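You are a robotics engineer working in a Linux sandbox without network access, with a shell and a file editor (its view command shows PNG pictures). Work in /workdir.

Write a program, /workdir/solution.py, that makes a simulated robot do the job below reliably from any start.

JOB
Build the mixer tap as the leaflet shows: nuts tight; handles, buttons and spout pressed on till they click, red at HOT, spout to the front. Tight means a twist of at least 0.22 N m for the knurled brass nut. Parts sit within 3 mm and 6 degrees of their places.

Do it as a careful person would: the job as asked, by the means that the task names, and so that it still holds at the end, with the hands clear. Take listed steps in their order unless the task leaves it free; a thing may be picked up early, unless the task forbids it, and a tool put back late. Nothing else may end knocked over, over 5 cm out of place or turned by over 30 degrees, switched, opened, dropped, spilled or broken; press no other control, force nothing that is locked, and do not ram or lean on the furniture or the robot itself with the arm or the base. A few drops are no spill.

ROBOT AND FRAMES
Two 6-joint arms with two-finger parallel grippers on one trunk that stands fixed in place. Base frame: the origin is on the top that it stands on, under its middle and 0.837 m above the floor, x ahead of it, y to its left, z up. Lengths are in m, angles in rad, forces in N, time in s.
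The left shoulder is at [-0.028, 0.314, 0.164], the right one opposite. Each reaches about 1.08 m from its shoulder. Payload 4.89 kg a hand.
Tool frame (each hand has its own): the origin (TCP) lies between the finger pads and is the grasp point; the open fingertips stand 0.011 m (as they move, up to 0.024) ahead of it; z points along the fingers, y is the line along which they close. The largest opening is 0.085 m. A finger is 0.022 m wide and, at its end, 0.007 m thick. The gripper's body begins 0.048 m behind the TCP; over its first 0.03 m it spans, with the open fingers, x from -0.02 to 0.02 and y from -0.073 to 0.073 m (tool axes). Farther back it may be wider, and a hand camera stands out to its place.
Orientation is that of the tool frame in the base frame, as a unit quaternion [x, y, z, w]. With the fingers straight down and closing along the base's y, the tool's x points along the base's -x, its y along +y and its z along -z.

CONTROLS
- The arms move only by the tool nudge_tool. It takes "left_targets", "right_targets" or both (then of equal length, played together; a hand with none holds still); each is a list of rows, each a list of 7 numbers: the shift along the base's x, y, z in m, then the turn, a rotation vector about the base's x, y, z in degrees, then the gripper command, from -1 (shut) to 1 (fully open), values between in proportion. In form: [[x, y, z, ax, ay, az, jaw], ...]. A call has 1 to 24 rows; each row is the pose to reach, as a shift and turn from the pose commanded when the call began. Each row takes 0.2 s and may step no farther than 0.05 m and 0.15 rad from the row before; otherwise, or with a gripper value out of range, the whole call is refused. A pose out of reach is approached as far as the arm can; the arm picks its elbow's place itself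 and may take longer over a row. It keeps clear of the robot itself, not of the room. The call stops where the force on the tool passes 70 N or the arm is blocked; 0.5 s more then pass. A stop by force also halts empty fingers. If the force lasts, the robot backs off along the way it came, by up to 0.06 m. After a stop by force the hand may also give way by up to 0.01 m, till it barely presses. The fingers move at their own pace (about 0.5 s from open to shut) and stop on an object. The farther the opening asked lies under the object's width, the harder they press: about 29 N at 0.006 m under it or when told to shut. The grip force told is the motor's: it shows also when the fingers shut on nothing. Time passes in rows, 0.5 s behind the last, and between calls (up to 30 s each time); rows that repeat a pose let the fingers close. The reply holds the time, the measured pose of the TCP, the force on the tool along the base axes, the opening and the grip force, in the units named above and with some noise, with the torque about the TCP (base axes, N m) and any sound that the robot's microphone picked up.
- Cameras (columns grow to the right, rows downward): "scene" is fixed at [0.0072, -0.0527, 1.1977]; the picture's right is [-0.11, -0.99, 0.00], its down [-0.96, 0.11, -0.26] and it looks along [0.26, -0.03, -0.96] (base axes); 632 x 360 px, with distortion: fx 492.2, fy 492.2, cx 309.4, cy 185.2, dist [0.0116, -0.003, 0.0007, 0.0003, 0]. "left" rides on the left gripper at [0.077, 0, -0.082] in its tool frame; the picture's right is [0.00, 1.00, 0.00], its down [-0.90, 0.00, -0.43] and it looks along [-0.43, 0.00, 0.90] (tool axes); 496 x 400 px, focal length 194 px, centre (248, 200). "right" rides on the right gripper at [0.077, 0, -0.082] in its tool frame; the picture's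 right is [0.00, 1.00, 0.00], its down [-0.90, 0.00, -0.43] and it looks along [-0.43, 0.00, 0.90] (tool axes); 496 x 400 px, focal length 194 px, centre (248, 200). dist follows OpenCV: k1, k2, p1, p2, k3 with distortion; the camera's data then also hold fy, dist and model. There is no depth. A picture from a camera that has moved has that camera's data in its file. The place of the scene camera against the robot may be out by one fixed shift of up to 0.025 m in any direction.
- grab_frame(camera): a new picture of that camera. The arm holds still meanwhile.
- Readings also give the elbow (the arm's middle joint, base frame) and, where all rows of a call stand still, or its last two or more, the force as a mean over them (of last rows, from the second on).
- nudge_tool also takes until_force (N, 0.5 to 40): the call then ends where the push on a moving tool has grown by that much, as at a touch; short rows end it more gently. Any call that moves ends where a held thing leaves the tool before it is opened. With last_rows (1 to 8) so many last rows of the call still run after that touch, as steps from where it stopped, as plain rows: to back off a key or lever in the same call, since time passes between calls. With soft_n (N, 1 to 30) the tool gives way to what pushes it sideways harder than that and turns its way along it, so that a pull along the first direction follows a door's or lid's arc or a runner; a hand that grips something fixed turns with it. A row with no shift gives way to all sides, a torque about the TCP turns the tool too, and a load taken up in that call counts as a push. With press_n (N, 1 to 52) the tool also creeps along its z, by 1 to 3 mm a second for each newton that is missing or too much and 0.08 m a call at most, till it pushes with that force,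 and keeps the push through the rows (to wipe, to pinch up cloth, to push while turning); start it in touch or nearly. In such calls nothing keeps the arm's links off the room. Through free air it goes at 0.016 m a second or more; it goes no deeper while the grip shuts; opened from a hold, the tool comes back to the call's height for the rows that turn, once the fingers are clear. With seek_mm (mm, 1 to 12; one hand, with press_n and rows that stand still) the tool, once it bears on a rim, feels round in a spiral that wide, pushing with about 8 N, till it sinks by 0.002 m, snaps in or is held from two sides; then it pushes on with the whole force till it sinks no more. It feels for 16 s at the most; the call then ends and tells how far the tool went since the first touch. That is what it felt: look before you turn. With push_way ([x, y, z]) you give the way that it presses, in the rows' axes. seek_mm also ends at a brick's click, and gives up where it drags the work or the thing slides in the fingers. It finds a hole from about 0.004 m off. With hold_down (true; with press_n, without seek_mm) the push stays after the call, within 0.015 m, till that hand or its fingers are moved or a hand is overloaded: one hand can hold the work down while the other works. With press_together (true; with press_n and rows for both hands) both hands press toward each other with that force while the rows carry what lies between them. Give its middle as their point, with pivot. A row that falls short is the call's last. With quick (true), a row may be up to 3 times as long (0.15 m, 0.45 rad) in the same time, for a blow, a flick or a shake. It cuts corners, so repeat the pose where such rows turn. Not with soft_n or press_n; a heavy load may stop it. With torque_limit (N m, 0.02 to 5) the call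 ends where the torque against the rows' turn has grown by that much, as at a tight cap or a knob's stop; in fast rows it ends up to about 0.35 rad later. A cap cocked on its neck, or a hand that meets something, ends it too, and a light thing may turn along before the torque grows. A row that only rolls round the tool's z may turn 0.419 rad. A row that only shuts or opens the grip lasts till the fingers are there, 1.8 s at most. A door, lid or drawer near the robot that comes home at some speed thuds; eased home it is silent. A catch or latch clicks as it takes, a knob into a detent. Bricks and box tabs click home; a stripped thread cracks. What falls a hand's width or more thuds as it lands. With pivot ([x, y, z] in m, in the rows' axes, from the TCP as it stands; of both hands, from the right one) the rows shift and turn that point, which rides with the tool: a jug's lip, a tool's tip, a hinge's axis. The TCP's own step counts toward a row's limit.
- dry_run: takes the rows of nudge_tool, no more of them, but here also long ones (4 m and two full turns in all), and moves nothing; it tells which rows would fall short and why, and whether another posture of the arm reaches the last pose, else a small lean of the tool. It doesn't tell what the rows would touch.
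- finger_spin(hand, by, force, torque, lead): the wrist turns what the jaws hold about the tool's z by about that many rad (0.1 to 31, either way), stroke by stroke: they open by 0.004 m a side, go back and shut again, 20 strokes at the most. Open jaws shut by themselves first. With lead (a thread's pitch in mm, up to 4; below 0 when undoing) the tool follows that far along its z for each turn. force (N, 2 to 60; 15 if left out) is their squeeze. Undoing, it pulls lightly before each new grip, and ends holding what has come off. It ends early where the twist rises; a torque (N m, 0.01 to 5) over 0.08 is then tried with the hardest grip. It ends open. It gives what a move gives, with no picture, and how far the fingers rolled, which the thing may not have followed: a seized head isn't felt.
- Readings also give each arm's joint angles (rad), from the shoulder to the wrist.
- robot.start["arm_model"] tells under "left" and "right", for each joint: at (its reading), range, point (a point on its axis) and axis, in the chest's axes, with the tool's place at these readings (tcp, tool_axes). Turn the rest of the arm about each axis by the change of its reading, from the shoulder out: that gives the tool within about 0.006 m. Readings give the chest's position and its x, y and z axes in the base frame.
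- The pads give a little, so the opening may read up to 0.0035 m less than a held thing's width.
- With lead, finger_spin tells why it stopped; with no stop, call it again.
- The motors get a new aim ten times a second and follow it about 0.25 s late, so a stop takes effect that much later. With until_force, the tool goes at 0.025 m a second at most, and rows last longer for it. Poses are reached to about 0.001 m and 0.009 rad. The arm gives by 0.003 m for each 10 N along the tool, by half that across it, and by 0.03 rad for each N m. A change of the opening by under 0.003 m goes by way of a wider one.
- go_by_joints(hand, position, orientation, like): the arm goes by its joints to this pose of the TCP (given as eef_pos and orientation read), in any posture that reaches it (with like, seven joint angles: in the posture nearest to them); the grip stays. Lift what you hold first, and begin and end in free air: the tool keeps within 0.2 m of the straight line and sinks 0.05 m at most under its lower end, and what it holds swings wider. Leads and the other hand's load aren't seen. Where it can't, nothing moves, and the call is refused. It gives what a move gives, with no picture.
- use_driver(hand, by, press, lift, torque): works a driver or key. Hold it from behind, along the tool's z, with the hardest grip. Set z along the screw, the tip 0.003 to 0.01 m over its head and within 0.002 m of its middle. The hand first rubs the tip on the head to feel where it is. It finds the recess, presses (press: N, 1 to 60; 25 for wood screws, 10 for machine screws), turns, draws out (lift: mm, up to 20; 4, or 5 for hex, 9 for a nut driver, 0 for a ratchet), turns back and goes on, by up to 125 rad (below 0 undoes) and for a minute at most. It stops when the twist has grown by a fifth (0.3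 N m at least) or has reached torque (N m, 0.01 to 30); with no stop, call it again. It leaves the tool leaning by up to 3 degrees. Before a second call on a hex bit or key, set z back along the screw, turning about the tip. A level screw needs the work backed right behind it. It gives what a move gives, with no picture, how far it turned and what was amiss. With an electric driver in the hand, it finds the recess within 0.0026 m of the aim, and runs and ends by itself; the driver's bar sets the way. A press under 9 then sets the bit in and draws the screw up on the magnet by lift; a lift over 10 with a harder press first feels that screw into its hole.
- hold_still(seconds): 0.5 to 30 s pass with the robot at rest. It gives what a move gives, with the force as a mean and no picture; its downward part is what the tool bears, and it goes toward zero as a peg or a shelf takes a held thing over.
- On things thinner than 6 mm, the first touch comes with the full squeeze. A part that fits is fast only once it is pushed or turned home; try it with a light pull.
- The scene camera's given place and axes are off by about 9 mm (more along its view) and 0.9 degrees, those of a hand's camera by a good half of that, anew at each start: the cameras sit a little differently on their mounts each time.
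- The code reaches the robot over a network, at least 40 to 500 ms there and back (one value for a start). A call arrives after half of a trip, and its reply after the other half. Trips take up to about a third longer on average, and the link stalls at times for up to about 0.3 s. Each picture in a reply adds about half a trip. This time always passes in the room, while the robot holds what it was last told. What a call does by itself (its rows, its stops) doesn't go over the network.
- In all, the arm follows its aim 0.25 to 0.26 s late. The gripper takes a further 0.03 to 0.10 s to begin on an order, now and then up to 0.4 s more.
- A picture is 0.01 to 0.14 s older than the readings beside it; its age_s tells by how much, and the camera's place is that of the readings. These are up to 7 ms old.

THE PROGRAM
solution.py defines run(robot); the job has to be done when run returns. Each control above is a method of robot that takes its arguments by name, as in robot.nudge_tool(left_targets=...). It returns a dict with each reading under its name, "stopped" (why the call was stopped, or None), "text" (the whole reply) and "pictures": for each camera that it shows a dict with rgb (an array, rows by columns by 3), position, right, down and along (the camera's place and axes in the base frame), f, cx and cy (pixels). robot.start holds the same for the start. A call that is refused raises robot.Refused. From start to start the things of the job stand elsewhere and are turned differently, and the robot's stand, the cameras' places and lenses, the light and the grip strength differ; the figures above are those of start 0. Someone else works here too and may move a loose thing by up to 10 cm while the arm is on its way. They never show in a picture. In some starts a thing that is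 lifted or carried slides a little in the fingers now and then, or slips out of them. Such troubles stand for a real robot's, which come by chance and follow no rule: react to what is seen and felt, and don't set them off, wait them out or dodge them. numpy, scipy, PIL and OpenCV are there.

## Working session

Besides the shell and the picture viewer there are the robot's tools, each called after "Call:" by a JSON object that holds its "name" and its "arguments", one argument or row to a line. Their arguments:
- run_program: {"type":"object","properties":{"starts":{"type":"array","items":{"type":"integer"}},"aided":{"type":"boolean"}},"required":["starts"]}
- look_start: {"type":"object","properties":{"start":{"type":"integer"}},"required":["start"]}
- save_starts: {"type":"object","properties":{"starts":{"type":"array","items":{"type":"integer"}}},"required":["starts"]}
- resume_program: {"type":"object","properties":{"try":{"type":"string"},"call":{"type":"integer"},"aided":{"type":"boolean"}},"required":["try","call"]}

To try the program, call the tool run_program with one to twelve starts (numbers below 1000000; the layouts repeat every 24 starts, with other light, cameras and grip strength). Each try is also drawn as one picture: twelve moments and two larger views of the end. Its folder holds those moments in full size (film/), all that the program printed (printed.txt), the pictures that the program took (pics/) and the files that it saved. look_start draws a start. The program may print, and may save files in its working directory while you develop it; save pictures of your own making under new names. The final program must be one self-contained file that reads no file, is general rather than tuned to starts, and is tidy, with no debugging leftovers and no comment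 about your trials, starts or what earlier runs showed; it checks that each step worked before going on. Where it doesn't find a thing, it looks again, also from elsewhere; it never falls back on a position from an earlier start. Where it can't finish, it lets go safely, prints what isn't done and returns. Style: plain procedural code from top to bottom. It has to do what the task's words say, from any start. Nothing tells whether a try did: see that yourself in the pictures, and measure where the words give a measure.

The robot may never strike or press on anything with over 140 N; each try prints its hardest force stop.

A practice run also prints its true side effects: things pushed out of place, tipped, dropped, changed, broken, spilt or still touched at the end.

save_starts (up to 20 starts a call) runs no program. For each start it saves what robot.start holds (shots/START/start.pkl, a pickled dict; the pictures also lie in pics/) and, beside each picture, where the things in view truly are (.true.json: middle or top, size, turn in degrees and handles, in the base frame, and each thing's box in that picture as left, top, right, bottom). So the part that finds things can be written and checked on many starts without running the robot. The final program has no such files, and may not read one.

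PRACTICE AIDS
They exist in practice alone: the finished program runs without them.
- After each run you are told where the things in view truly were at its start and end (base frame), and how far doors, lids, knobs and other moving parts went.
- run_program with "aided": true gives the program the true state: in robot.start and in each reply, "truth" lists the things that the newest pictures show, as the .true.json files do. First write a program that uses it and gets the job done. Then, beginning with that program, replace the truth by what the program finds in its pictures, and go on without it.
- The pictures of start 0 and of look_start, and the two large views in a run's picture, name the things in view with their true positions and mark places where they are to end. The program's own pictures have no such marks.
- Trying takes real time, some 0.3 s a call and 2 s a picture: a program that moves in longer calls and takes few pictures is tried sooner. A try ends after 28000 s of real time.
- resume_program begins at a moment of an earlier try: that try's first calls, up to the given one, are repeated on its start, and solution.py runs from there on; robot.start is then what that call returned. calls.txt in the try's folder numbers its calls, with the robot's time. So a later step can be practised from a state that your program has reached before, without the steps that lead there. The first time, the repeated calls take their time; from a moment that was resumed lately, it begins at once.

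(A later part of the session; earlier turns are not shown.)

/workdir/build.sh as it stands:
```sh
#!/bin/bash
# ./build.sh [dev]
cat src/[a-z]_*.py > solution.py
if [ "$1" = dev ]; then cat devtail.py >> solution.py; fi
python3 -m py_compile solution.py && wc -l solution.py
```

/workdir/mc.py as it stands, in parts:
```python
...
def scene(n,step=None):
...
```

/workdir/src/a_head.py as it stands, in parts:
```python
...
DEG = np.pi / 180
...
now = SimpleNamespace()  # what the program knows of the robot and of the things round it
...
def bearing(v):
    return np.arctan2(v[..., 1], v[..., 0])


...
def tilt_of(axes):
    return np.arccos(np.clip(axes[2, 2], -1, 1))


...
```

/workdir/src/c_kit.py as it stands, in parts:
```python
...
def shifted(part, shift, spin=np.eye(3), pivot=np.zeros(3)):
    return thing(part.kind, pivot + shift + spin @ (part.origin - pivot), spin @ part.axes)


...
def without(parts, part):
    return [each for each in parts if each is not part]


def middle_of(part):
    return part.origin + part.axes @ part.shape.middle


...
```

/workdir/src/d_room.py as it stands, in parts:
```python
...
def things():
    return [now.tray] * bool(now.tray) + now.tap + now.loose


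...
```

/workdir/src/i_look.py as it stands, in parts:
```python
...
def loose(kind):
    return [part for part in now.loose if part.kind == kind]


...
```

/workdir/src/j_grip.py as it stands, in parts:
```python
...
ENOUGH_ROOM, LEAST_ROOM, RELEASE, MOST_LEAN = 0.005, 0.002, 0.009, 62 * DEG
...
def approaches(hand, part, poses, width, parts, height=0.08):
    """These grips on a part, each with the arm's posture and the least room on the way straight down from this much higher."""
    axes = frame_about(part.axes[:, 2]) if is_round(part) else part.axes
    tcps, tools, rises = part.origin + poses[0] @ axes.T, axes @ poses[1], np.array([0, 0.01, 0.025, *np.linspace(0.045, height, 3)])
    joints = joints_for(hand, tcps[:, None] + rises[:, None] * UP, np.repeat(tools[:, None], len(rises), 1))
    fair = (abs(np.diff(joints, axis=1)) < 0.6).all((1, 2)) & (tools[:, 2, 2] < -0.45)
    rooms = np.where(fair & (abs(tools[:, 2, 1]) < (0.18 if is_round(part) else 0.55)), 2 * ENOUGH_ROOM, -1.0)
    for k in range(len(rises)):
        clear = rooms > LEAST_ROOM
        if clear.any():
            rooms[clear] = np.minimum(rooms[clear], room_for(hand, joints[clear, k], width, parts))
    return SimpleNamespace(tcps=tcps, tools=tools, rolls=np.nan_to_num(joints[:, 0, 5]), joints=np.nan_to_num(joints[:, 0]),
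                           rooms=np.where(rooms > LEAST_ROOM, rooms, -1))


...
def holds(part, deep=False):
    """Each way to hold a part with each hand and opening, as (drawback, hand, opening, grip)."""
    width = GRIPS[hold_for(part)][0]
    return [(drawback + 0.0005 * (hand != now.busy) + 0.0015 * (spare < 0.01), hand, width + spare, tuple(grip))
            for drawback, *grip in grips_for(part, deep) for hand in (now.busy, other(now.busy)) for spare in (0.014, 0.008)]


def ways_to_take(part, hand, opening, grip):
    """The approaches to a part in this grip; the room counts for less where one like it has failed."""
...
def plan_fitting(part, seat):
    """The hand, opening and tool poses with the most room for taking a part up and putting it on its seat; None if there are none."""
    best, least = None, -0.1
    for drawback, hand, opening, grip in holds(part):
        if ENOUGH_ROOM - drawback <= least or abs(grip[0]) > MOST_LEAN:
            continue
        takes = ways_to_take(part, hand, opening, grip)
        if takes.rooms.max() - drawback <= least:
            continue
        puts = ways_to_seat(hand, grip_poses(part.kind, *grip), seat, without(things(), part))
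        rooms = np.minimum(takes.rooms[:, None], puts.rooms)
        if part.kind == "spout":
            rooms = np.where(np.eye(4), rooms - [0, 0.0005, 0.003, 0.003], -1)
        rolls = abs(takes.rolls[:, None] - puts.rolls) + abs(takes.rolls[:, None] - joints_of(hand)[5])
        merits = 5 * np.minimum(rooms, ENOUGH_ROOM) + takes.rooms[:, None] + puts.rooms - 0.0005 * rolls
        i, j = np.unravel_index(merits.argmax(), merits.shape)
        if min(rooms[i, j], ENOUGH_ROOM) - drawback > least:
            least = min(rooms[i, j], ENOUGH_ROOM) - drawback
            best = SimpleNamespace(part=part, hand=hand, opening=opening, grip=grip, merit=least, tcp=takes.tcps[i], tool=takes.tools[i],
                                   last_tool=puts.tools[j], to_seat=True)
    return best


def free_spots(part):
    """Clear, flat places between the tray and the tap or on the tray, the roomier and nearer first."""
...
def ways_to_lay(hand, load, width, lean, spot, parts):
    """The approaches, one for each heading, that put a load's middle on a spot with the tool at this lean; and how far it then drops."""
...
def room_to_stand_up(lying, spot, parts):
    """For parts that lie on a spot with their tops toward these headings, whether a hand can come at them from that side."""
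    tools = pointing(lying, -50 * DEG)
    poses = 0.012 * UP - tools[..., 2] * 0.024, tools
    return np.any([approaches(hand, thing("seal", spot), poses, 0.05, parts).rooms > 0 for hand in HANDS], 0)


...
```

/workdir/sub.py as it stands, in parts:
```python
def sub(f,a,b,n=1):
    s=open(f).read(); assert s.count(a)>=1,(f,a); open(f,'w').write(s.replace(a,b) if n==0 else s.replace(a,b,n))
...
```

```bash
cd /workdir && cat src/h_find.py; cat devtail.py; cat t54.py; cat mc.py; cat par.sh
```

```text
# ---------------------------------------------------------------- finding things

# Poses of each hand for looking over the whole top: x, y, z, yaw and lean (degrees).
LOOKOUTS = {"right": [(0.31, -0.54, 0.21, -170, 0), (0.37, -0.43, 0.22, -100, 0), (0.48, -0.38, 0.22, -45, -5), (0.47, -0.54, 0.22, 15, -10),
                      (0.36, -0.53, 0.22, 70, -10), (0.42, -0.26, 0.22, 0, 0), (0.43, -0.12, 0.23, 45, 10), (0.33, -0.04, 0.21, 100, -15),
                      (0.27, -0.12, 0.2, 170, 25), (0.3, -0.28, 0.21, 160, 0)],
            "left": [(0.28, 0.06, 0.21, 30, -15), (0.43, 0.03, 0.23, -20, 10), (0.4, -0.16, 0.22, -60, 0), (0.26, -0.3, 0.2, -90, 10),
                     (0.27, -0.2, 0.2, -160, 0), (0.25, 0.02, 0.2, -175, 25), (0.32, -0.05, 0.21, -110, -15)]}


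CELLS = np.array([[(x, y, 0.0) for y in np.arange(-0.72, 0.27, 0.003)] for x in np.arange(-0.07, 0.68, 0.003)])

# Colours against the counter's (brightness, red over green, green over blue) and how far they stray.
BRASS, CHROME = ((-0.7, 0.35, 1.35), (0.9, 0.25, 0.5)), ((-0.4, -0.05, -0.05), (0.9, 0.3, 0.45))
COLOURS = {"seal": ((-0.6, 1.13, 0.33), (0.9, 0.25, 0.25)), "red button": ((-0.6, 1.8, -0.05), (0.9, 0.35, 0.25)),
           "blue button": ((-0.4, -0.72, -1.15), (0.9, 0.28, 0.3)), "nut": BRASS, "cartridge": BRASS,
           "collar": ((-1.3, -0.03, -0.08), (0.6, 0.2, 0.3)), "tray": ((-0.5, -0.37, -0.58), (0.7, 0.15, 0.2)),
           "plate": ((-0.75, -0.08, -0.15), (0.5, 0.12, 0.15)), "red dot": ((-0.5, 1.5, 0), (0.8, 0.45, 0.3))}

# How each kind of part may rest, likeliest first: its tilt and the step between the headings to try (degrees).
RESTS = {"seal": [(0, 360), (90, 36)], "red button": [(0, 360), (180, 360), (90, 30)], "blue button": [(0, 360), (180, 360), (90, 30)],
         "nut": [(0, 360), (25, 45), (180, 360), (90, 30)], "cartridge": [(0, 360), (101, 15), (78, 15)],
         "collar": [(0, 360), (25, 45), (90, 36)], "riser": [(0, 360), (93, 8)], "spout": [(0, 10), (90, 10), (-90, 10)],
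         "handle": [(0, 52), (49.5, 15), (154, 15)], "spring": [(0, 360), (90, 24)], "cover": [(0, 360), (20, 45), (180, 360), (105, 30)]}
ON_PEDESTALS, REVERSIBLE = ("seal", "red button", "blue button"), ("seal", "collar", "spring")
LEAST_LIKENESS = {"seal": (0.6, 0.4), "red button": (0.6, 0.3), "blue button": (0.5, 0.25), "nut": (0.58, 0.3), "cartridge": (0.45, 0.35),
                  "collar": (0.55, 0.25), "riser": (0.46, 0.35), "spout": (0.45, 0.5), "handle": (0.39, 0.6), "spring": (0.44, 0.65),
                  "cover": (0.42, 0.7)}  # of a part's edges and of its colour


def look_over(hand):
    """Views of the whole top; each later round takes them from a little elsewhere."""
    views = []
    for lookout in LOOKOUTS[hand]:
        *tcp, yaw, lean = lookout + now.chance.uniform(-1, 1, 5) * [0.02, 0.02, 0.015, 20, 5] * bool(now.tint)
        views += views_from(hand, np.array(tcp), pointing(yaw * DEG, lean * DEG))
    return views


def likeness(view, colours, kind):
    mean, stray = np.float32(COLOURS.get(kind, CHROME))
    return np.exp(-0.5 * (((colours - now.tint[view.hand] - mean) / stray) ** 2).sum(-1))


def worth(view, points):
    """How much a view tells about these places."""
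    return in_sight(view, points, 0.003) * np.clip(1 - (length(points - view.place) / 0.6) ** 2, 0, 1)


def cell_worth(view):
    if view.cells is None:
        view.cells = cv2.resize(worth(view, CELLS[::4, ::4] + 0.015 * UP), CELLS.shape[1::-1])
    return view.cells


def best_views(views, place, count=6):
    worths = [worth(view, place[None])[0] for view in views]
    return [views[k] for k in np.argsort(worths)[::-1][:count] if worths[k] > 0]


def counter_tint(views):
    return np.median(np.vstack([sample(view.planes, project(view, CELLS))[(cell_worth(view) > 0.5) & (abs(CELLS[..., 0] - 0.28) < 0.22)]
                                for view in views]), 0)


def colour_map(views, kind, height):
    """For each cell, how much of this colour the views see at that height over it."""
    total = sum(cell_worth(view) * likeness(view, sample(view.planes, project(view, CELLS + height * UP)), kind) for view in views)
    return total / (sum(cell_worth(view) for view in views) + 0.15)


def at_cells(image, points):
    return sample(image.astype(np.float32), (points[..., 1::-1] - CELLS[0, 0, 1::-1]) / 0.003)


def peaks(image, count, apart=0.02):
    rows, columns = np.nonzero((image == maximum_filter(image, int(apart / 0.003) * 2 + 1)) & (image > 0))
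    order = np.argsort(-image[rows, columns])[:count]
    return list(zip(rows[order], columns[order]))


def find_leaflet(points):
    """The block behind the leaflet's face, from the points matched on it."""
    face = points[(points[:, 0] > 0.42) & (points[:, 2] > 0.012)]
    feet = face[:, 0] - face[:, 2] * np.tan(LEAFLET_LEAN)
    if len(face) < 20:
        return now.leaflet
    foot = feet[(abs(feet[:, None] - feet) < 0.003).sum(1).argmax()]
    low, high = np.percentile(face[abs(feet - foot) < 0.004, 1], [1, 99])
    return leaflet_block(np.array([foot, (low + high) / 2, 0]), 2 * LEAFLET_WIDTH - min(high - low + 0.03, LEAFLET_WIDTH))


def find_tray(views):
    blue = cv2.morphologyEx(np.uint8(colour_map(views, "tray", 0.01) > 0.35), cv2.MORPH_OPEN, np.ones((3, 3)))
    count, labels, sizes, _ = cv2.connectedComponentsWithStats(blue)
    if count < 2:
        raise Trouble("the tray is not to be seen")
    centre, (wide, long), angle = cv2.minAreaRect(np.float32(CELLS[labels == 1 + sizes[1:, 4].argmax()][:, :2]))
    tray = thing("tray", [*centre, 0], turn(UP * wrap((angle + 90 * (wide > long)) * DEG, np.pi)))
    (tray,), score = fit(views, [tray], [EX, EY], [UP], blurs=(4, 2, 1))
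    if score < 0.3:
        raise Trouble("the tray is not to be seen")
    return tray


def body_at(centre, axes):
    return [thing("plate", centre, axes)] + [thing("socket", centre + axes[:, 0] * k * SOCKET_SPACING, axes) for k in (-1, 0, 1)]


def find_body(views):
    """The plate, its x from HOT to COLD, and the three sockets; found by the plate's dark face and its two dots."""
    red, blue, dark = (colour_map(views, kind, 0.013) for kind in ("red dot", "blue button", "plate"))
    face = np.array([(x, y, 0) for x in np.linspace(-0.11, 0.11, 12) for y in (-0.05, 0.046)])
    spins = turn(np.arange(0, 360, 1.5)[:, None] * DEG * UP)
    guesses = []
    for cell in peaks(cv2.GaussianBlur(red, (0, 0), 1.5), 40):
        centres = CELLS[cell] - spins @ RED_DOT
        scores = at_cells(dark, carried(centres, spins, face)).mean(1) * at_cells(blue, carried(centres, spins, ring(0.004, 0, 5) + BLUE_DOT)).mean(1)
        guesses.append((scores.max() * min(red[cell], 0.15), centres[scores.argmax()], spins[scores.argmax()]))
    score, centre, axes = max(guesses, key=lambda guess: guess[0], default=(0, None, None))
    if score > 0.002:
        body, score = fit(best_views(views, centre, 8), body_at(centre, axes), [EX, EY], [UP], blurs=(3, 1.5, 1, 0.7))
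    if score < 0.3:
        raise Trouble("the mixer body is not to be seen")
    return body


def on_slab(slab, points):
    return (abs((points - slab.origin) @ slab.axes)[..., :2] < slab.shape.slab[:2]).all(-1)


def ground_height(points):
    return np.maximum(*(on_slab(slab, points) * slab.shape.slab[2] for slab in (now.tray, now.tap[0])))


def support_height(kind, points):
    """The height at which a part of this kind stands at these places."""
    pedestals = now.tray.origin + PEDESTALS * MM @ now.tray.axes.T
    raised = (length(level(points[..., None, :] - pedestals)).min(-1) < 0.012) & (kind in ON_PEDESTALS)
    return np.where(raised, pedestals[0, 2], ground_height(points))


def edge_maps(view):
    """For twelve directions, how much clearer than usual thereabouts an edge lies at or beside each pixel."""
    if view.edges is None:
        uu, uv, vv = dot(view.du, view.du), dot(view.du, view.dv), dot(view.dv, view.dv)
        maps = []
        for c, s, _ in np.float32(ring(1, 0, 24)[:12]):
            across = np.maximum(c * c * uu + 2 * c * s * uv + s * s * vv, 0)
            edge = np.maximum(np.sqrt(across) - 1.5 * np.sqrt(np.maximum(uu + vv - across, 0)), 0)
            maps.append(cv2.dilate(edge / (edge + 0.05), np.ones((3, 3))))
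        view.edges = np.int8(100 * (np.array(maps) - 0.6 * cv2.GaussianBlur(np.mean(maps, 0), (0, 0), 4)))
    return view.edges


def edge_map(views, part, where, heights):
    """For the cells where it may be, how well the part's outline lies on edges with its middle over the cell."""
    total, weight = np.zeros(where.shape), np.full(where.shape, 0.3)
    rows, columns = np.nonzero(where)
    tiles = rows // 40 * 100 + columns // 40
    for tile in np.unique(tiles):
        cells = rows[tiles == tile], columns[tiles == tile]
        places = CELLS[cells] + heights[cells][:, None] * UP
        centre = places.mean(0)
        for view in sorted(views, key=lambda view: -cell_worth(view)[cells].mean())[:5]:
            points, normals = outline(view, [shifted(part, centre - level(middle_of(part)))], rough=True)
            pick = np.linspace(0, len(points) - 1, min(len(points), 48)).astype(int)
            local = np.float32((points[pick] - centre) @ view.axes) + np.float32((places - view.place) @ view.axes)[:, None]
            u, v = (np.rint(view.centre[k] + view.f * local[..., k] / np.maximum(local[..., 2], 0.01)).astype(int) for k in (0, 1))
            maps, bins = edge_maps(view), np.rint(bearing(normals[pick]) / np.pi * 12).astype(int) % 12
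            total[cells] += cell_worth(view)[cells] * maps[bins, np.clip(v, 0, maps.shape[1] - 1), np.clip(u, 0, maps.shape[2] - 1)].mean(1)
            weight[cells] += cell_worth(view)[cells]
    return total / weight / 100


def resting(kind, tilt, yaw):
    """A part at rest on the counter with this tilt; a tilted handle leans on two of its arms."""
    axes = turn(UP * yaw) @ turn(EX * tilt) @ turn(UP * np.pi / 4 * (kind == "handle"))
    balls = balls_of([thing(kind, np.zeros(3), axes)])
    return thing(kind, -UP * (balls[:, 2] - balls[:, 3]).min(), axes)


def colour_match(views, part):
    points = balls_of([part])[:, :3]
    if is_round(part):
        points += 0.25 * (middle_of(part) - points)
    seen = [likeness(view, sample(view.planes, project(view, points)[None])[0], part.kind)[in_sight(view, points)] for view in views]
    return np.concatenate(seen + [[0]]).mean()


def is_round(part):
    return not part.shape.rods


def rests_upended(part):
    return (180, 360) in RESTS[part.kind]


def measure(views, part, others, blurs=(2, 1.5, 1, 0.7)):
    """A loose part's pose by the views and how well that fits them; flat on its support where that fits as well."""
    spins = [] if is_round(part) else [part.axes[:, 2]]
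    (free,), score = fit(views, [part], [EX, EY, UP], [*part.axes.T[:2], *spins], others, blurs)
    choices = [(score - 0.04, upended(free) if part.kind in REVERSIBLE and free.axes[2, 2] < 0 else free)]
    if max(abs(part.axes[2, 2]), abs(free.axes[2, 2])) > np.cos(20 * DEG):
        axes = turn(UP * bearing(free.axes[:, 0])) if spins else np.eye(3)
        origin = level(middle_of(free) - axes @ part.shape.middle)
        upright = thing(part.kind, origin + support_height(part.kind, origin) * UP, axes)
        for flat, doubt in [(upright, 0)] + [(upended(upright), 0.02)] * rests_upended(part):
            (flat,), score = fit(views, [flat], [EX, EY], [UP] * len(spins), others, blurs[-3:])
            choices.append((score - doubt, flat))
    score, part = max(choices, key=lambda choice: choice[0])
    return part, score


def overlap(part, others):
    """Whether the part would reach into any of the others."""
    points = balls_of([part])[:, :3]
    points = np.vstack([points, (points + middle_of(part)) / 2])
    return any(inside(other.shape, (points - other.origin) @ other.axes, 0.0015).mean() > 0.04 for other in others)


def sureness(views, part, score):
    """Over 1 where the edges and the colour speak for the part and it can be where it seems to be."""
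    edges, colour = LEAST_LIKENESS[part.kind]
    balls, dots = balls_of([part]), now.tap[0].origin + np.array([RED_DOT, BLUE_DOT]) @ now.tap[0].axes.T
    clearances = balls[:, 2] - balls[:, 3] - ground_height(balls[:, :3])
    if np.percentile(clearances, 2) < -0.0045 or part.kind in ON_PEDESTALS and length(level(dots - middle_of(part))).min() < 0.008:
        return 0.0
    floats = clearances.min() > 0.0035 and ball_gap(balls[None, :, :3], balls[:, 3], balls_of(things()))[0] > 0.006
    mirages = sum(each.kind == part.kind and length(middle_of(each) - middle_of(part)) < 0.015 for each in now.mirages)
    odds = 0.6 ** floats * 0.85 ** mirages * 0.95 ** (tilt_of(part.axes) > 125 * DEG)
    return odds * score / edges * min(1, colour_match(views, part) / colour) ** 2


def candidates(views, kind, count, where, tilt, yaws):
    """Likely poses of parts that rest with this tilt and one of these headings, each with its sureness."""
    heights = support_height(kind, CELLS)
    poses = [resting(kind, tilt * DEG, yaw) for yaw in yaws]
    maps, found = np.array([edge_map(views, pose, where, heights) for pose in poses]), []
    guesses = [(poses[maps[:, cell[0], cell[1]].argmax()], cell) for cell in peaks(maps.max(0), count + 12, 0.015)]
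    guesses = [shifted(pose, CELLS[cell] + heights[cell] * UP - level(middle_of(pose))) for pose, cell in guesses]
    guesses = [guess for guess in guesses if not overlap(guess, things())
               and colour_match(best_views(views, middle_of(guess)), guess) > 0.5 * LEAST_LIKENESS[kind][1]]
    for guess in guesses[:count + 2]:
        near = best_views(views, middle_of(guess))
        part, score = measure(near, guess, things())
        found.append((sureness(near, part, score), part))
    return found


def find_parts(views, kind, count, where):
    """What may be parts of this kind in these cells, each with its sureness, the surest first; the search ends with so many sure ones."""
    if kind in COLOURS:
        where = where & (maximum_filter(np.max([colour_map(views, kind, height) for height in (0.008, 0.017, 0.026)], 0), 5) > 0.3)
    searches = [(where, tilt, np.arange(0, 360, step) * DEG) for tilt, step in RESTS[kind]]
    if kind in ("riser", "spout", "handle"):
        yaws = {"riser": [0], "spout": range(0, 360, 90), "handle": range(0, 90, 15)}[kind]
        searches.insert(0, (where & on_slab(now.tray, CELLS), 0, bearing(now.tray.axes[:, 0]) + np.array(yaws) * DEG))
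    found, doubtful = [], where
    for cells, tilt, yaws in searches:
        found += candidates(views, kind, count, cells & doubtful, tilt, yaws)
        chosen = []
        for sure, part in sorted(found, key=lambda pair: -pair[0]):
            if sure > 0.7 and not overlap(part, things() + [part for _, part in chosen]):
                chosen.append((sure, part))
        if len(chosen) >= count and chosen[count - 1][0] > 1.1:
            doubtful = np.any([(length(level(CELLS - middle_of(part))) < 0.025) & (sure < 1.3) for sure, part in chosen[:count]], 0)
        if not doubtful.any():
            break
    return chosen


# ---- development only
import pickle, time as _time
np.set_printoptions(precision=4, suppress=True, linewidth=200)
_D = dict(n=0, score=0, calls=0, t0=_time.time())
def log(*a):
    with open('log.txt', 'a') as f: print('[%d %.0fs]' % (_D['calls'], now.reading['clock']), *a, file=f)
_call = call; _LIMIT = 2500; _INJECT = True
_T = Trouble
class Trouble(Exception):
    def __init__(s, *a): Exception.__init__(s, *a); log('TROUBLE', *a)
def call(name, **kw):
    if now.reading['clock'] > _LIMIT: raise SystemError('time is up')
    r = _call(name, **kw); _D['calls'] += 1; _D['last'] = r
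    h = kw.get('hand') or kw.get('camera') or ('left' if 'left_targets' in kw else 'right')
    if name == 'grab_frame' or kw.get('seconds') == 0.5: return r
    opt = {k: v for k, v in kw.items() if not k.endswith('_targets')}
    extra = {k: str(v)[:260] for k, v in r.items() if not k.startswith(('left_', 'right_', 'chest', 'head ', 'left joints', 'right joints')) and k not in ('text', 'clock', 'truth', 'pictures') and v is not None}
    extra = {k: v for k, v in extra.items() if not k.startswith('stopped in')}
    if 'stopped' in extra: extra['stopped'] = extra['stopped'].replace("the force on the tool changed by as much as was asked; the commanded pose now lies on the row's line, as far along as the tool got", 'touch')
    if 'reach' in r['text'] or name == 'dry_run': extra['text'] = ' | '.join(l for l in r['text'].split('\n') if 'reach' in l)[:300]
    R = now.reading
    log('   .', name[:5], h, len(kw.get(h + '_targets', [])), opt or '', np.round(np.array(R[h + '_eef_pos']) * 1000, 1), 'F', R[h + '_wrist_force'], 'w', R[h + '_grip_width'], ('foot %s' % _mm(held_part(h).origin - min((level(p.origin) for p in now.tap[1:4]), key=lambda o: length(o - held_part(h).origin))) if now.load and ('until_force' in kw or 'press_n' in kw) else ''), 'T %.2f' % R[h + '_torque'][2] if _D.get('tight') else '', extra or '')
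    return r
_take_view = take_view
def take_view(hand):
    v = _take_view(hand); r = _D['last']; _D['n'] += 1
    d = dict(r['pictures'][hand]); d['truth'] = r.get('truth'); d['read'] = {k: x for k, x in now.reading.items() if k not in ('pictures', 'truth')}
    d['mount'] = now.mount.get(hand); d['robot'] = v.robot; d['held'] = [(p.kind, p.origin, p.axes) for p in v.held]
    d['tint'] = dict(now.tint); d['leaflet'] = now.leaflet; d['ntap'] = len(now.tap); d['mounts'] = dict(now.mount)
    d['things'] = [(p.kind, p.origin, p.axes) for p in things()]
    v.name = f"s{_D['n']:03d}_{hand}"; v.truth = d['truth']
    pickle.dump(d, open(v.name + '.pkl', 'wb')); log('   view', v.name)
    return v
_KIND={'orange seal':'seal','valve cartridge':'cartridge','bell cover':'cover','riser pipe':'riser','coil spring':'spring','black collar':'collar','knurled brass nut':'nut','cross handle':'handle','swan neck':'spout','mixer body':'plate'}
def _mm(v): return np.round(np.array(v) / MM, 1)
def _truth(p, views=None):
    T = [t for t in (sum((v.truth or [] for v in views), []) if views else _D.get('truth')) or [] if _KIND.get(t['name'], t['name']) == p.kind]
    if not T: return ''
    t = min(T, key=lambda t: length(middle_of(p) - t['centre']))
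    return 'TRUTH-est %s tilt %s yaw %s' % (_mm(t['centre'] - middle_of(p)), t['tilt'], t['yaw'])
def _wrap(name, before=None, after=None):
    f = globals()[name]
    def g(*a, **k):
        m = before(*a, **k) if before else None
        r = f(*a, **k)
        if after: after(r, m, *a, **k)
        return r
    globals()[name] = g
_wrap('check_seated', after=lambda r, m, k, s: log('PLACED', k, _truth(fitted(k, s))))
_wrap('shows_seated', after=lambda r, m, v, k, s: log('shows_seated', r, k, len(v), 'score %.2f' % _D['score'], 'dz %.1f' % ((_D['fit'][0].origin[2] - fitted(k, s).origin[2]) / MM), 'col %.2f' % _D.get('col', 0)))
_wrap('press_home', before=lambda h, o: log('press_home'))
_wrap('twist_on', after=lambda r, m, h, a: log('   twist %.2f' % r))
_wrap('set_down', before=lambda h, t, o: log('SET DOWN', now.load.kind, _mm(t)))
_wrap('take_view', after=lambda r, m, h: _D.update(truth=r.truth))
_wrap('fit_part', before=lambda k, s: log('=====', k, s))
_wrap('tighten', before=lambda s: (_D.update(tight=1), log('===== tighten', s)), after=lambda r, m, s: _D.update(tight=0))
_wrap('views_round', before=lambda p: log('LOOK ROUND', _mm(p)))
_wrap('survey', before=lambda *a: log('SURVEY'), after=lambda r, m, *a: log('surveyed'))
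def _brief(p): return (p.kind, *np.round(middle_of(p) / MM).astype(int).tolist(), int(tilt_of(p.axes) / DEG))
_wrap('find_parts', after=lambda r, m, v, k, c, w: len(now.loose) + len(now.tap) > 21 - c and log('found', len(v), [('%.2f' % s, *_brief(p), _truth(p, v)) for s, p in r[:3]]))
_wrap('take_stock', after=lambda r, m, v, b, p=None: log('stock', [_brief(p) for p in now.loose + now.tap[:1]], 'missing', [k for k in RESTS if missing(k)]) or p is not None and now.loose and log('nearest', *[(_brief(q), _truth(q, v)) for q in [min(now.loose, key=lambda q: length(level(middle_of(q) - p)))]]))
_wrap('take', before=lambda p: log('plan', p.part.kind, p.hand, 'lean %.0f' % (p.grip[0] / DEG), _mm(p.grip[1:]), 'open %.0f' % (p.opening / MM), 'tilt %.0f' % (tilt_of(p.part.axes) / DEG), _mm(p.part.origin), 'world %.0f' % (np.arcsin(-p.tool[2, 0]) / DEG), '%.0f' % (np.arcsin(-p.last_tool[2, 0]) / DEG), 'seat' if p.to_seat else ('RELAY', _mm(p.last_tcp))), after=lambda r, m, p: log('load', _mm(now.load.origin), now.load.axes[:, 2], 'w %.1f' % (width_of(p.hand) / MM)))
_wrap('perched', after=lambda r, m, v, k, s: log('PERCHED', r and (_brief(r), _truth(r, v))))
_wrap('put_aside', before=lambda h: log('PUT ASIDE'))
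_wrap('refit_tray', before=lambda v: now.tray, after=lambda r, m, v: (not r or m is not now.tray) and log('TRAY', r, _mm(now.tray.origin - m.origin)))
_wrap('fit', after=lambda r, m, *a, **k: _D.update(score=r[1], fit=r[0]))
_wrap('colour_match', after=lambda r, m, v, p: _D.update(col=r) or len(v) == 1 and log('  colour %.2f score %.2f' % (r, _D['score']), p.kind))
_wrap('look_closer', after=lambda r, m, h, p: log('closer', _mm(r.origin - p.part.origin), _truth(r)))
_wrap('refit_load', before=lambda v: now.load, after=lambda r, m, v: log('refit_load', r, _mm(now.load.origin - m.origin), 'turn', np.round(turn_between(m.axes, now.load.axes) / DEG, 1), _truth(v.held[0])))
_wrap('refit_tap', before=lambda v: now.tap[0], after=lambda r, m, v: log('refit_tap %.2f' % _D['score'], _mm(now.tap[0].origin - m.origin), '%.2f' % (turn_between(m.axes, now.tap[0].axes)[2] / DEG)))
_wrap('guide_at', after=lambda r, m, v, s: log('guide %.2f' % _D['score'], r.kind, 'top-socket', _mm(level(r.origin + r.axes[:, 2] * r.shape.height - now.tap[s].origin)), _truth(r), 'sealshows %s' % seal_shows([v], now.tap[s]) if r.kind == 'socket' and not fitted('nut', s) else ''))
_wrap('lower_onto', after=lambda r, m, h, t, g, s: log('seated foot', _mm(held_part(h).origin - level(now.tap[s].origin)), 'clicked', now.clicked))
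_wrap('plan_turning', after=lambda r, m, n: log('turning', r[0], 'lean %.0f' % (np.arcsin(-r[2][0][2, 0]) / DEG), len(r[1]) * 10 - 10))
_look_again = look_again
def _guard(name):
    f = globals()[name]
    def g(*a):
        import traceback
        try: return f(*a)
        except (ArithmeticError, LookupError, ValueError, cv2.error): log('Error CAUGHT', traceback.format_exc()); raise
    globals()[name] = g
for _n in ('do_step', 'free_hand', 'look_for_lost', 'survey'): _guard(_n)
_wrap('drag', before=lambda p: log('DRAG', _brief(p.part), _mm(p.shift)))
_ODDS = {'seal': .05, 'cartridge': .2, 'riser': .3, 'nut': .08, 'cover': .15, 'handle': .22, 'red button': .25, 'blue button': .2, 'spring': .4, 'collar': .3, 'spout': .5}
_play = play
def play(hand, path, **o):
    if now.load and _D.get('inject') and not o and len(path) > 6 and now.plan.to_seat:
        _D['inject'] = False; k = int(_D['rng'].integers(1, min(len(path) - 2, 16)))
        rows = rows_for(hand, path[:k + 2])
        for row in rows[hand + '_targets'][k:]: row[6] = (width_of(hand) + 0.012) / 0.085 * 2 - 1
        log('INJECT', now.load.kind, _mm(path[k][0] + path[k][1] @ now.load.origin)); call('nudge_tool', **rows); now.aim[hand] = path[k + 1]
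        path = [path[k + 1]] * 2
    return _play(hand, path, **o)
def _arm(k, s):
    if 'rng' not in _D: _D['rng'] = np.random.default_rng(int(abs(now.mount['left']).sum() * 1e4))
    if _D.get('armed') != (k, s): _D['armed'] = (k, s); _D['inject'] = _INJECT and _D['rng'].random() < _ODDS[k]
_wrap('fit_part', before=_arm)
_run = run
def run(robot):
    import traceback
    try: _run(robot); log('END')
    except Exception: log(traceback.format_exc()); print('CRASH')
from mc import *
for n in (12,21,1):
    S=scene(n,[17])
    i,kind,st,p,others=S; now.loose.append(p); print(n,'tray',now.tray.origin,[q.kind for q in now.loose])
    ok=[(round(g[0]/DEG),g[1]*1e3,g[2]*1e3,h[0],op) for d,h,op,g in holds(p) if ways_to_take(p,h,op,g).rooms.max()>0]
    print(len(ok),ok[:4])
    for grip in ((np.pi/2,.0035,0),(np.pi/2,.0035,0.012)):
      tcps,tools=grip_poses('spout',*grip); tcps,tools=p.origin+tcps@p.axes.T,p.axes@tools; k=tools[:,2,2].argmin()
      for h in HANDS:
        q=joints_for(h,tcps[k:k+1],tools[k:k+1]); w=0.024
        print('  ',h,tcps[k],q[0,5].round(2),*['%.1f'%(1e3*x) for x in (robot_gap(h,np.nan_to_num(q),w,PARKED[other(h)])[0],*[hand_gap(tcps[k:k+1],tools[k:k+1],w,balls_of([o]))[0] for o in (now.tray,p,now.tap[0])],scene_gap(h,np.nan_to_num(q),w,[])[0])])
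# Monte Carlo of dropped parts: can the planner get each to its seat?   ./par.sh mc.py N [kinds]
from rest import *
RUNS=sorted(glob.glob('runs/02[56]_*'))
def scene(n,step=None):
    rng=np.random.default_rng(n); i=rng.integers(len(RUNS)); X=load(f'cache/things{i}.pk')
    class R: start=load(f"shots/{int(RUNS[i].split('start')[1])%24}/start.pkl")
    begin(R); now.leaflet=X[-1]; P=[thing(*x) for x in X[:-1]]; now.tray,now.tap,now.loose=P[0],P[1:5],P[5:]
    k=rng.integers(len(STEPS)) if step is None else step[rng.integers(len(step))]
    for kind,st in STEPS[:k]:
        if loose(kind): now.loose=without(now.loose,loose(kind)[rng.integers(len(loose(kind)))])
        now.tap.append(seat_of(kind,st,SEATS[kind][2]))
    kind,st=STEPS[k]
    if not loose(kind): return
    src=loose(kind)[0]; now.loose=[p for p in without(now.loose,src)]; others=loose(kind)
    for _ in range(200):
        tilt=RESTS[kind][rng.integers(len(RESTS[kind]))][0]
        if kind=='spout' and tilt==0 or tilt in(20,25) or kind=='seal' and tilt: continue
        p=resting(kind,tilt*DEG,rng.uniform(0,7)); at=level(src.origin+(now.tap[st].origin-src.origin)*rng.uniform(0,1)**1.5+rng.normal(0,0.025,3))
        p=shifted(p,at-level(middle_of(p))); b=balls_of([p]); g=ground_height(b[:,:3])
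        if g.min()!=g.max(): continue
        p=shifted(p,g[0]*UP); b=balls_of([p]); ob=balls_of([q for q in things()]); ob=ob[ob[:,2]>g[0]+0.001]
        if not overlap(p,things()) and ball_gap(b[None,:,:3],b[:,3],ob)[0]>0.002 and room_gap(b[:,:3]).min()>0: return i,kind,st,p,others
def solve(kind,st,p,others):
    out=[]
    for _ in range(4):
        now.loose.append(p); seat=seat_of(kind,st,SEATS[kind][1])
        plan=(plan_fitting(p,seat) if tilt_of(p.axes)<4*DEG or kind=='spout' else None) or plan_relay(p)
        if not plan and 1:
            r=plan_dragging(p)
            if r: now.loose=without(now.loose,p); p=shifted(p,r.shift); out.append('rake'); continue
        if not plan: return out+['FAIL']
        if plan.to_seat: return out+['seat %d'%(plan.grip[0]/DEG)]
        now.loose=without(now.loose,p); q=shifted(shifted(p,-plan.tool.T@plan.tcp,plan.tool.T),plan.last_tcp,plan.last_tool); t=tilt_of(q.axes)/DEG
        out.append('%d(%d>%d)'%(round(t),np.arcsin(-plan.tool[2,0])/DEG,np.arcsin(-plan.last_tool[2,0])/DEG))
        m=level(middle_of(q))
        if kind!='spout' and t<120 and abs(t-tilt_of(p.axes)/DEG)>1 or t<1:
            t=0 if t<40 else 49.5 if kind=='handle' else 90
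            p=resting(kind,t*DEG,bearing(q.axes[:,2])+np.pi/2); p=shifted(p,m-level(middle_of(p))+ground_height(m)*UP)
        else:
            b=balls_of([q]); p=shifted(q,(ground_height(m)-(b[:,2]-b[:,3]).min())*UP)
    return out+['LOOP']
if __name__=='__main__':
  step=[k for k,s in enumerate(STEPS) if s[0].split()[-1] in sys.argv[2].split(',')] if len(sys.argv)>2 else None
  for n in (eval(os.environ["ONLY"])[eval(sys.argv[1])[0]::2] if "ONLY" in os.environ else eval(sys.argv[1])):
    n+=int(os.environ.get("OFF",0))
    S=scene(n,step)
    if not S: continue
    i,kind,st,p,others=S; t0=time.time(); where='plate' if on_slab(now.tap[0],middle_of(p)) else 'tray' if on_slab(now.tray,middle_of(p)) else 'top'
    print(kind.split()[-1],round(tilt_of(p.axes)/DEG),where,n,*solve(kind,st,p,others),'%ds'%(time.time()-t0),flush=True)
#!/bin/bash
# ./par.sh script N
export OMP_NUM_THREADS=1 OPENBLAS_NUM_THREADS=1
python3 $1 "range(0,$2,2)" $3 > /tmp/a.txt 2>&1 & python3 $1 "range(1,$2,2)" $3 > /tmp/b.txt 2>&1; wait; cat /tmp/a.txt /tmp/b.txt
```

```bash
cd /workdir && ./build.sh dev && cat > t56.py <<'E'
from mc import *
for n in (12,21):
    S=scene(n,[17])
    i,kind,st,p,others=S; now.loose.append(p); print(n,'tray',now.tray.origin,'tap',now.tap[0].origin,middle_of(p),p.axes.round(2).tolist())
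    spots=free_spots(p); print('spots',spots); parts=without(things(),p)
    ok=[(h,op,g) for d,h,op,g in holds(p) if ways_to_take(p,h,op,g).rooms.max()>0]
    print(len(ok),[(round(g[0]/DEG),g[1]*1e3,g[2]*1e3,h[0],op) for h,op,g in ok[:8]])
    for h,op,g in ok[:2]:
        takes=ways_to_take(p,h,op,g); i=takes.rooms.argmax(); print('side',i,takes.rooms,takes.tools[i].round(2).tolist())
        load = shifted(p, -takes.tools[i].T @ takes.tcps[i], takes.tools[i].T)
        lean=np.copysign(1,g[0])*(abs(g[0])-tilt_of(p.axes))
        for s in spots:
            puts=ways_to_lay(h,load,0.016,lean,s,parts); print('  lean',lean/DEG,(puts.rooms>0).sum(),puts.drop,room_to_stand_up(bearing(puts.tools @ load.axes[:, 2]), s, parts).sum())
E
timeout 300 python3 t56.py
```

```text
2015 solution.py
12 tray [ 0.35 -0.36  0.  ] tap [ 0.26 -0.01  0.  ] [ 0.41 -0.4   0.02] [[0.6, 0.0, -0.8], [-0.8, 0.0, -0.6], [0.0, 1.0, 0.0]]
spots [array([ 0.39, -0.16,  0.  ]), array([ 0.25, -0.14,  0.  ]), array([ 0.33, -0.17,  0.  ]), array([ 0.35, -0.28,  0.01])]
148 [(90, np.float64(3.5), np.float64(0.0), 'l', np.float64(0.03)), (90, np.float64(3.5), np.float64(0.0), 'l', np.float64(0.024)), (90, np.float64(3.5), np.float64(0.0), 'r', np.float64(0.03)), (90, np.float64(3.5), np.float64(0.0), 'r', np.float64(0.024)), (90, np.float64(7.0), np.float64(0.0), 'l', np.float64(0.03)), (90, np.float64(7.0), np.float64(0.0), 'l', np.float64(0.024)), (90, np.float64(7.0), np.float64(0.0), 'r', np.float64(0.03)), (90, np.float64(7.0), np.float64(0.0), 'r', np.float64(0.024))]
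side 3 [-1. -1. -1.  0.] [[0.8, 0.6, -0.0], [0.6, -0.8, 0.0], [-0.0, -0.0, -1.0]]
  lean 1.2722218725854067e-14 0 0.0 14
  lean 1.2722218725854067e-14 0 0.0 8
  lean 1.2722218725854067e-14 0 0.0 7
  lean 1.2722218725854067e-14 0 0.0 15
side 3 [-1. -1. -1.  0.] [[0.8, 0.6, -0.0], [0.6, -0.8, 0.0], [-0.0, -0.0, -1.0]]
  lean 1.2722218725854067e-14 0 0.0 14
  lean 1.2722218725854067e-14 0 0.0 8
  lean 1.2722218725854067e-14 0 0.0 7
  lean 1.2722218725854067e-14 0 0.0 15
21 tray [ 0.35 -0.35  0.  ] tap [ 0.34 -0.05  0.  ] [ 0.4  -0.39  0.02] [[0.07, -0.0, -1.0], [1.0, 0.0, 0.07], [0.0, -1.0, 0.0]]
spots [array([ 0.42, -0.43,  0.01]), array([ 0.35, -0.28,  0.01]), array([ 0.41, -0.26,  0.01]), array([ 0.36, -0.43,  0.01])]
50 [(90, np.float64(3.5), np.float64(0.0), 'r', np.float64(0.024)), (90, np.float64(7.0), np.float64(0.0), 'r', np.float64(0.024)), (105, np.float64(3.5), np.float64(0.0), 'r', np.float64(0.03)), (105, np.float64(3.5), np.float64(0.0), 'r', np.float64(0.024)), (-90, np.float64(3.5), np.float64(0.0), 'r', np.float64(0.024)), (105, np.float64(0.0), np.float64(0.0), 'r', np.float64(0.03)), (105, np.float64(0.0), np.float64(0.0), 'r', np.float64(0.024)), (105, np.float64(0.0), np.float64(3.0), 'r', np.float64(0.03))]
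side 2 [-1. -1.  0. -1.] [[1.0, -0.07, -0.0], [-0.07, -1.0, 0.0], [-0.0, -0.0, -1.0]]
  lean 1.2722218725854067e-14 0 0.0 8
  lean 1.2722218725854067e-14 0 0.0 13
  lean 1.2722218725854067e-14 0 0.0 5
  lean 1.2722218725854067e-14 0 0.0 10
side 2 [-1. -1.  0. -1.] [[1.0, -0.07, -0.0], [-0.07, -1.0, 0.0], [-0.0, -0.0, -1.0]]
  lean 1.2722218725854067e-14 0 0.0 8
  lean 1.2722218725854067e-14 0 0.0 13
  lean 1.2722218725854067e-14 0 0.0 5
  lean 1.2722218725854067e-14 0 0.0 10
```

```bash
cd /workdir && cat sub.py && python3 - <<'E'
from sub import *
sub('src/j_grip.py', "(tools[:, 2, 2] < -0.45)", "(tools[:, 2, 2] < np.where(tcps[:, 2] > 0.17, 0.05, -0.45))")
sub('src/j_grip.py', """        if ENOUGH_ROOM - drawback <= least or abs(grip[0]) > MOST_LEAN:
            continue
        takes = ways_to_take(part, hand, opening, grip)
        if takes.rooms.max()""", """        drawback += 0.02 * max(abs(grip[0]) - MOST_LEAN, 0)
        if ENOUGH_ROOM - drawback <= least or abs(grip[0]) > (91 * DEG if part.kind == "spout" else MOST_LEAN):
            continue
        takes = ways_to_take(part, hand, opening, grip)
        if takes.rooms.max()""")
E
./build.sh dev; timeout 500 ./par.sh mc.py 30 spout
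```

```text
def sub(f,a,b,n=1):
    s=open(f).read(); assert s.count(a)>=1,(f,a); open(f,'w').write(s.replace(a,b) if n==0 else s.replace(a,b,n))
def cut(f,a,b,new):
    s=open(f).read(); i=s.index(a); j=s.index(b,i+1) if b else len(s); open(f,'w').write(s[:i]+new+s[j:])
2016 solution.py
spout 90 top 0 seat 59 4s
spout 90 tray 2 seat -90 5s
spout 90 top 6 seat -75 6s
spout 90 tray 8 seat 59 6s
spout 90 tray 12 seat -75 3s
spout 90 tray 14 seat 59 3s
spout 90 top 16 seat 59 5s
spout 90 tray 20 seat 59 3s
spout 90 tray 24 seat 59 2s
spout 90 top 28 seat -59 8s
spout 90 top 1 rake seat 35 19s
spout 90 top 3 seat -90 7s
spout 90 top 5 seat 45 8s
spout 90 top 7 seat 59 2s
spout 90 top 15 seat 45 7s
spout 90 tray 17 seat -59 3s
spout 90 tray 19 seat -59 4s
spout 90 tray 21 rake seat 75 37s
spout 90 top 23 seat -90 9s
spout 90 top 25 seat 59 10s
spout 90 top 27 seat 75 3s
spout 90 top 29 90(0>0) seat 59 16s
```

```bash
cd /workdir && timeout 560 ./par.sh flow.py 4 | tail -30; cat sm.sh tl.sh ev.sh; df -h . | tail -1; du -sh runs
```

```text
The tap is built.
0 0 sim 1107 calls 570 cpu 64 18 [] 
The tap is built.
2 1 sim 1125 calls 582 cpu 75 18 [] 
The tap is built.
1 7 sim 1048 calls 557 cpu 73 18 [] 
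The tap is built.
3 2 sim 1057 calls 553 cpu 71 18 [] 
#!/bin/bash
# ./sm.sh run [starts] : one line per start: steps with clock, troubles
r=$1; shift; S="$@"; [ -z "$S" ] && S=$(ls -d runs/${r}_start* | sed 's/.*start//')
for s in $S; do echo -n "$s: "; awk '/=====/{k=$4 ($5~/button/?"B":""); if(k!=last){t=$2; sub(/s\]/,"",t); printf "%s@%s ", substr(k,1,5), t}; last=k} /TROUBLE/{t=$2; sub(/s\]/,"",t); $1="";$2="";$3=""; gsub(/the | of | is | was /," "); gsub(/ +/," "); printf "<%s%s> ", t, substr($0,1,26)} /SURVEY/{printf "SV "} /SET DOWN/{printf "sd "} /INJECT/{printf "INJ"} /DRAG/{printf "DRAG "} /PERCHED/{printf "perch? "} /Error/{printf "%s ", substr($0,1,60)} /END/{printf "END %s", $2}' runs/${r}_start$s/log.txt; echo; done
#!/bin/bash
# ./tl.sh run start pattern [n] : detailed log from the last match of a pattern
f=runs/$1_start$2/log.txt; n=$(grep -n "$3" $f | ${5:-tail} -1 | cut -d: -f1)
tail -n +$n $f | grep -v 'stock\|   view' | sed -e "s/{'until_force': /{u/; s/{'stopped': 'stopped in row \([0-9]*\) ([a-z]* hand): touch'}/TOUCH\1/; s/   \. nudge//; s/  */ /g" | cut -c1-230 | head -${4:-30}
#!/bin/bash
# ./ev.sh run start t0 t1 : events between two clock times
awk -v a=$3 -v b=$4 '{t=$2; sub(/s\]/,"",t); t+=0} t>=a && t<=b && !/ \. |   view|refit_tap|mount|guide|twist/ {$1=""; print}' runs/$1_start$2/log.txt | sed 's/  */ /g; s/\[ /[/g; s/TRUTH-est/T-e/; s/^ //' | cut -c1-${5:-170} | grep -v "^[0-9]*s\] stock" 
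/dev/vda        252G  4.2G   77G   6% /
2.7G	runs
```

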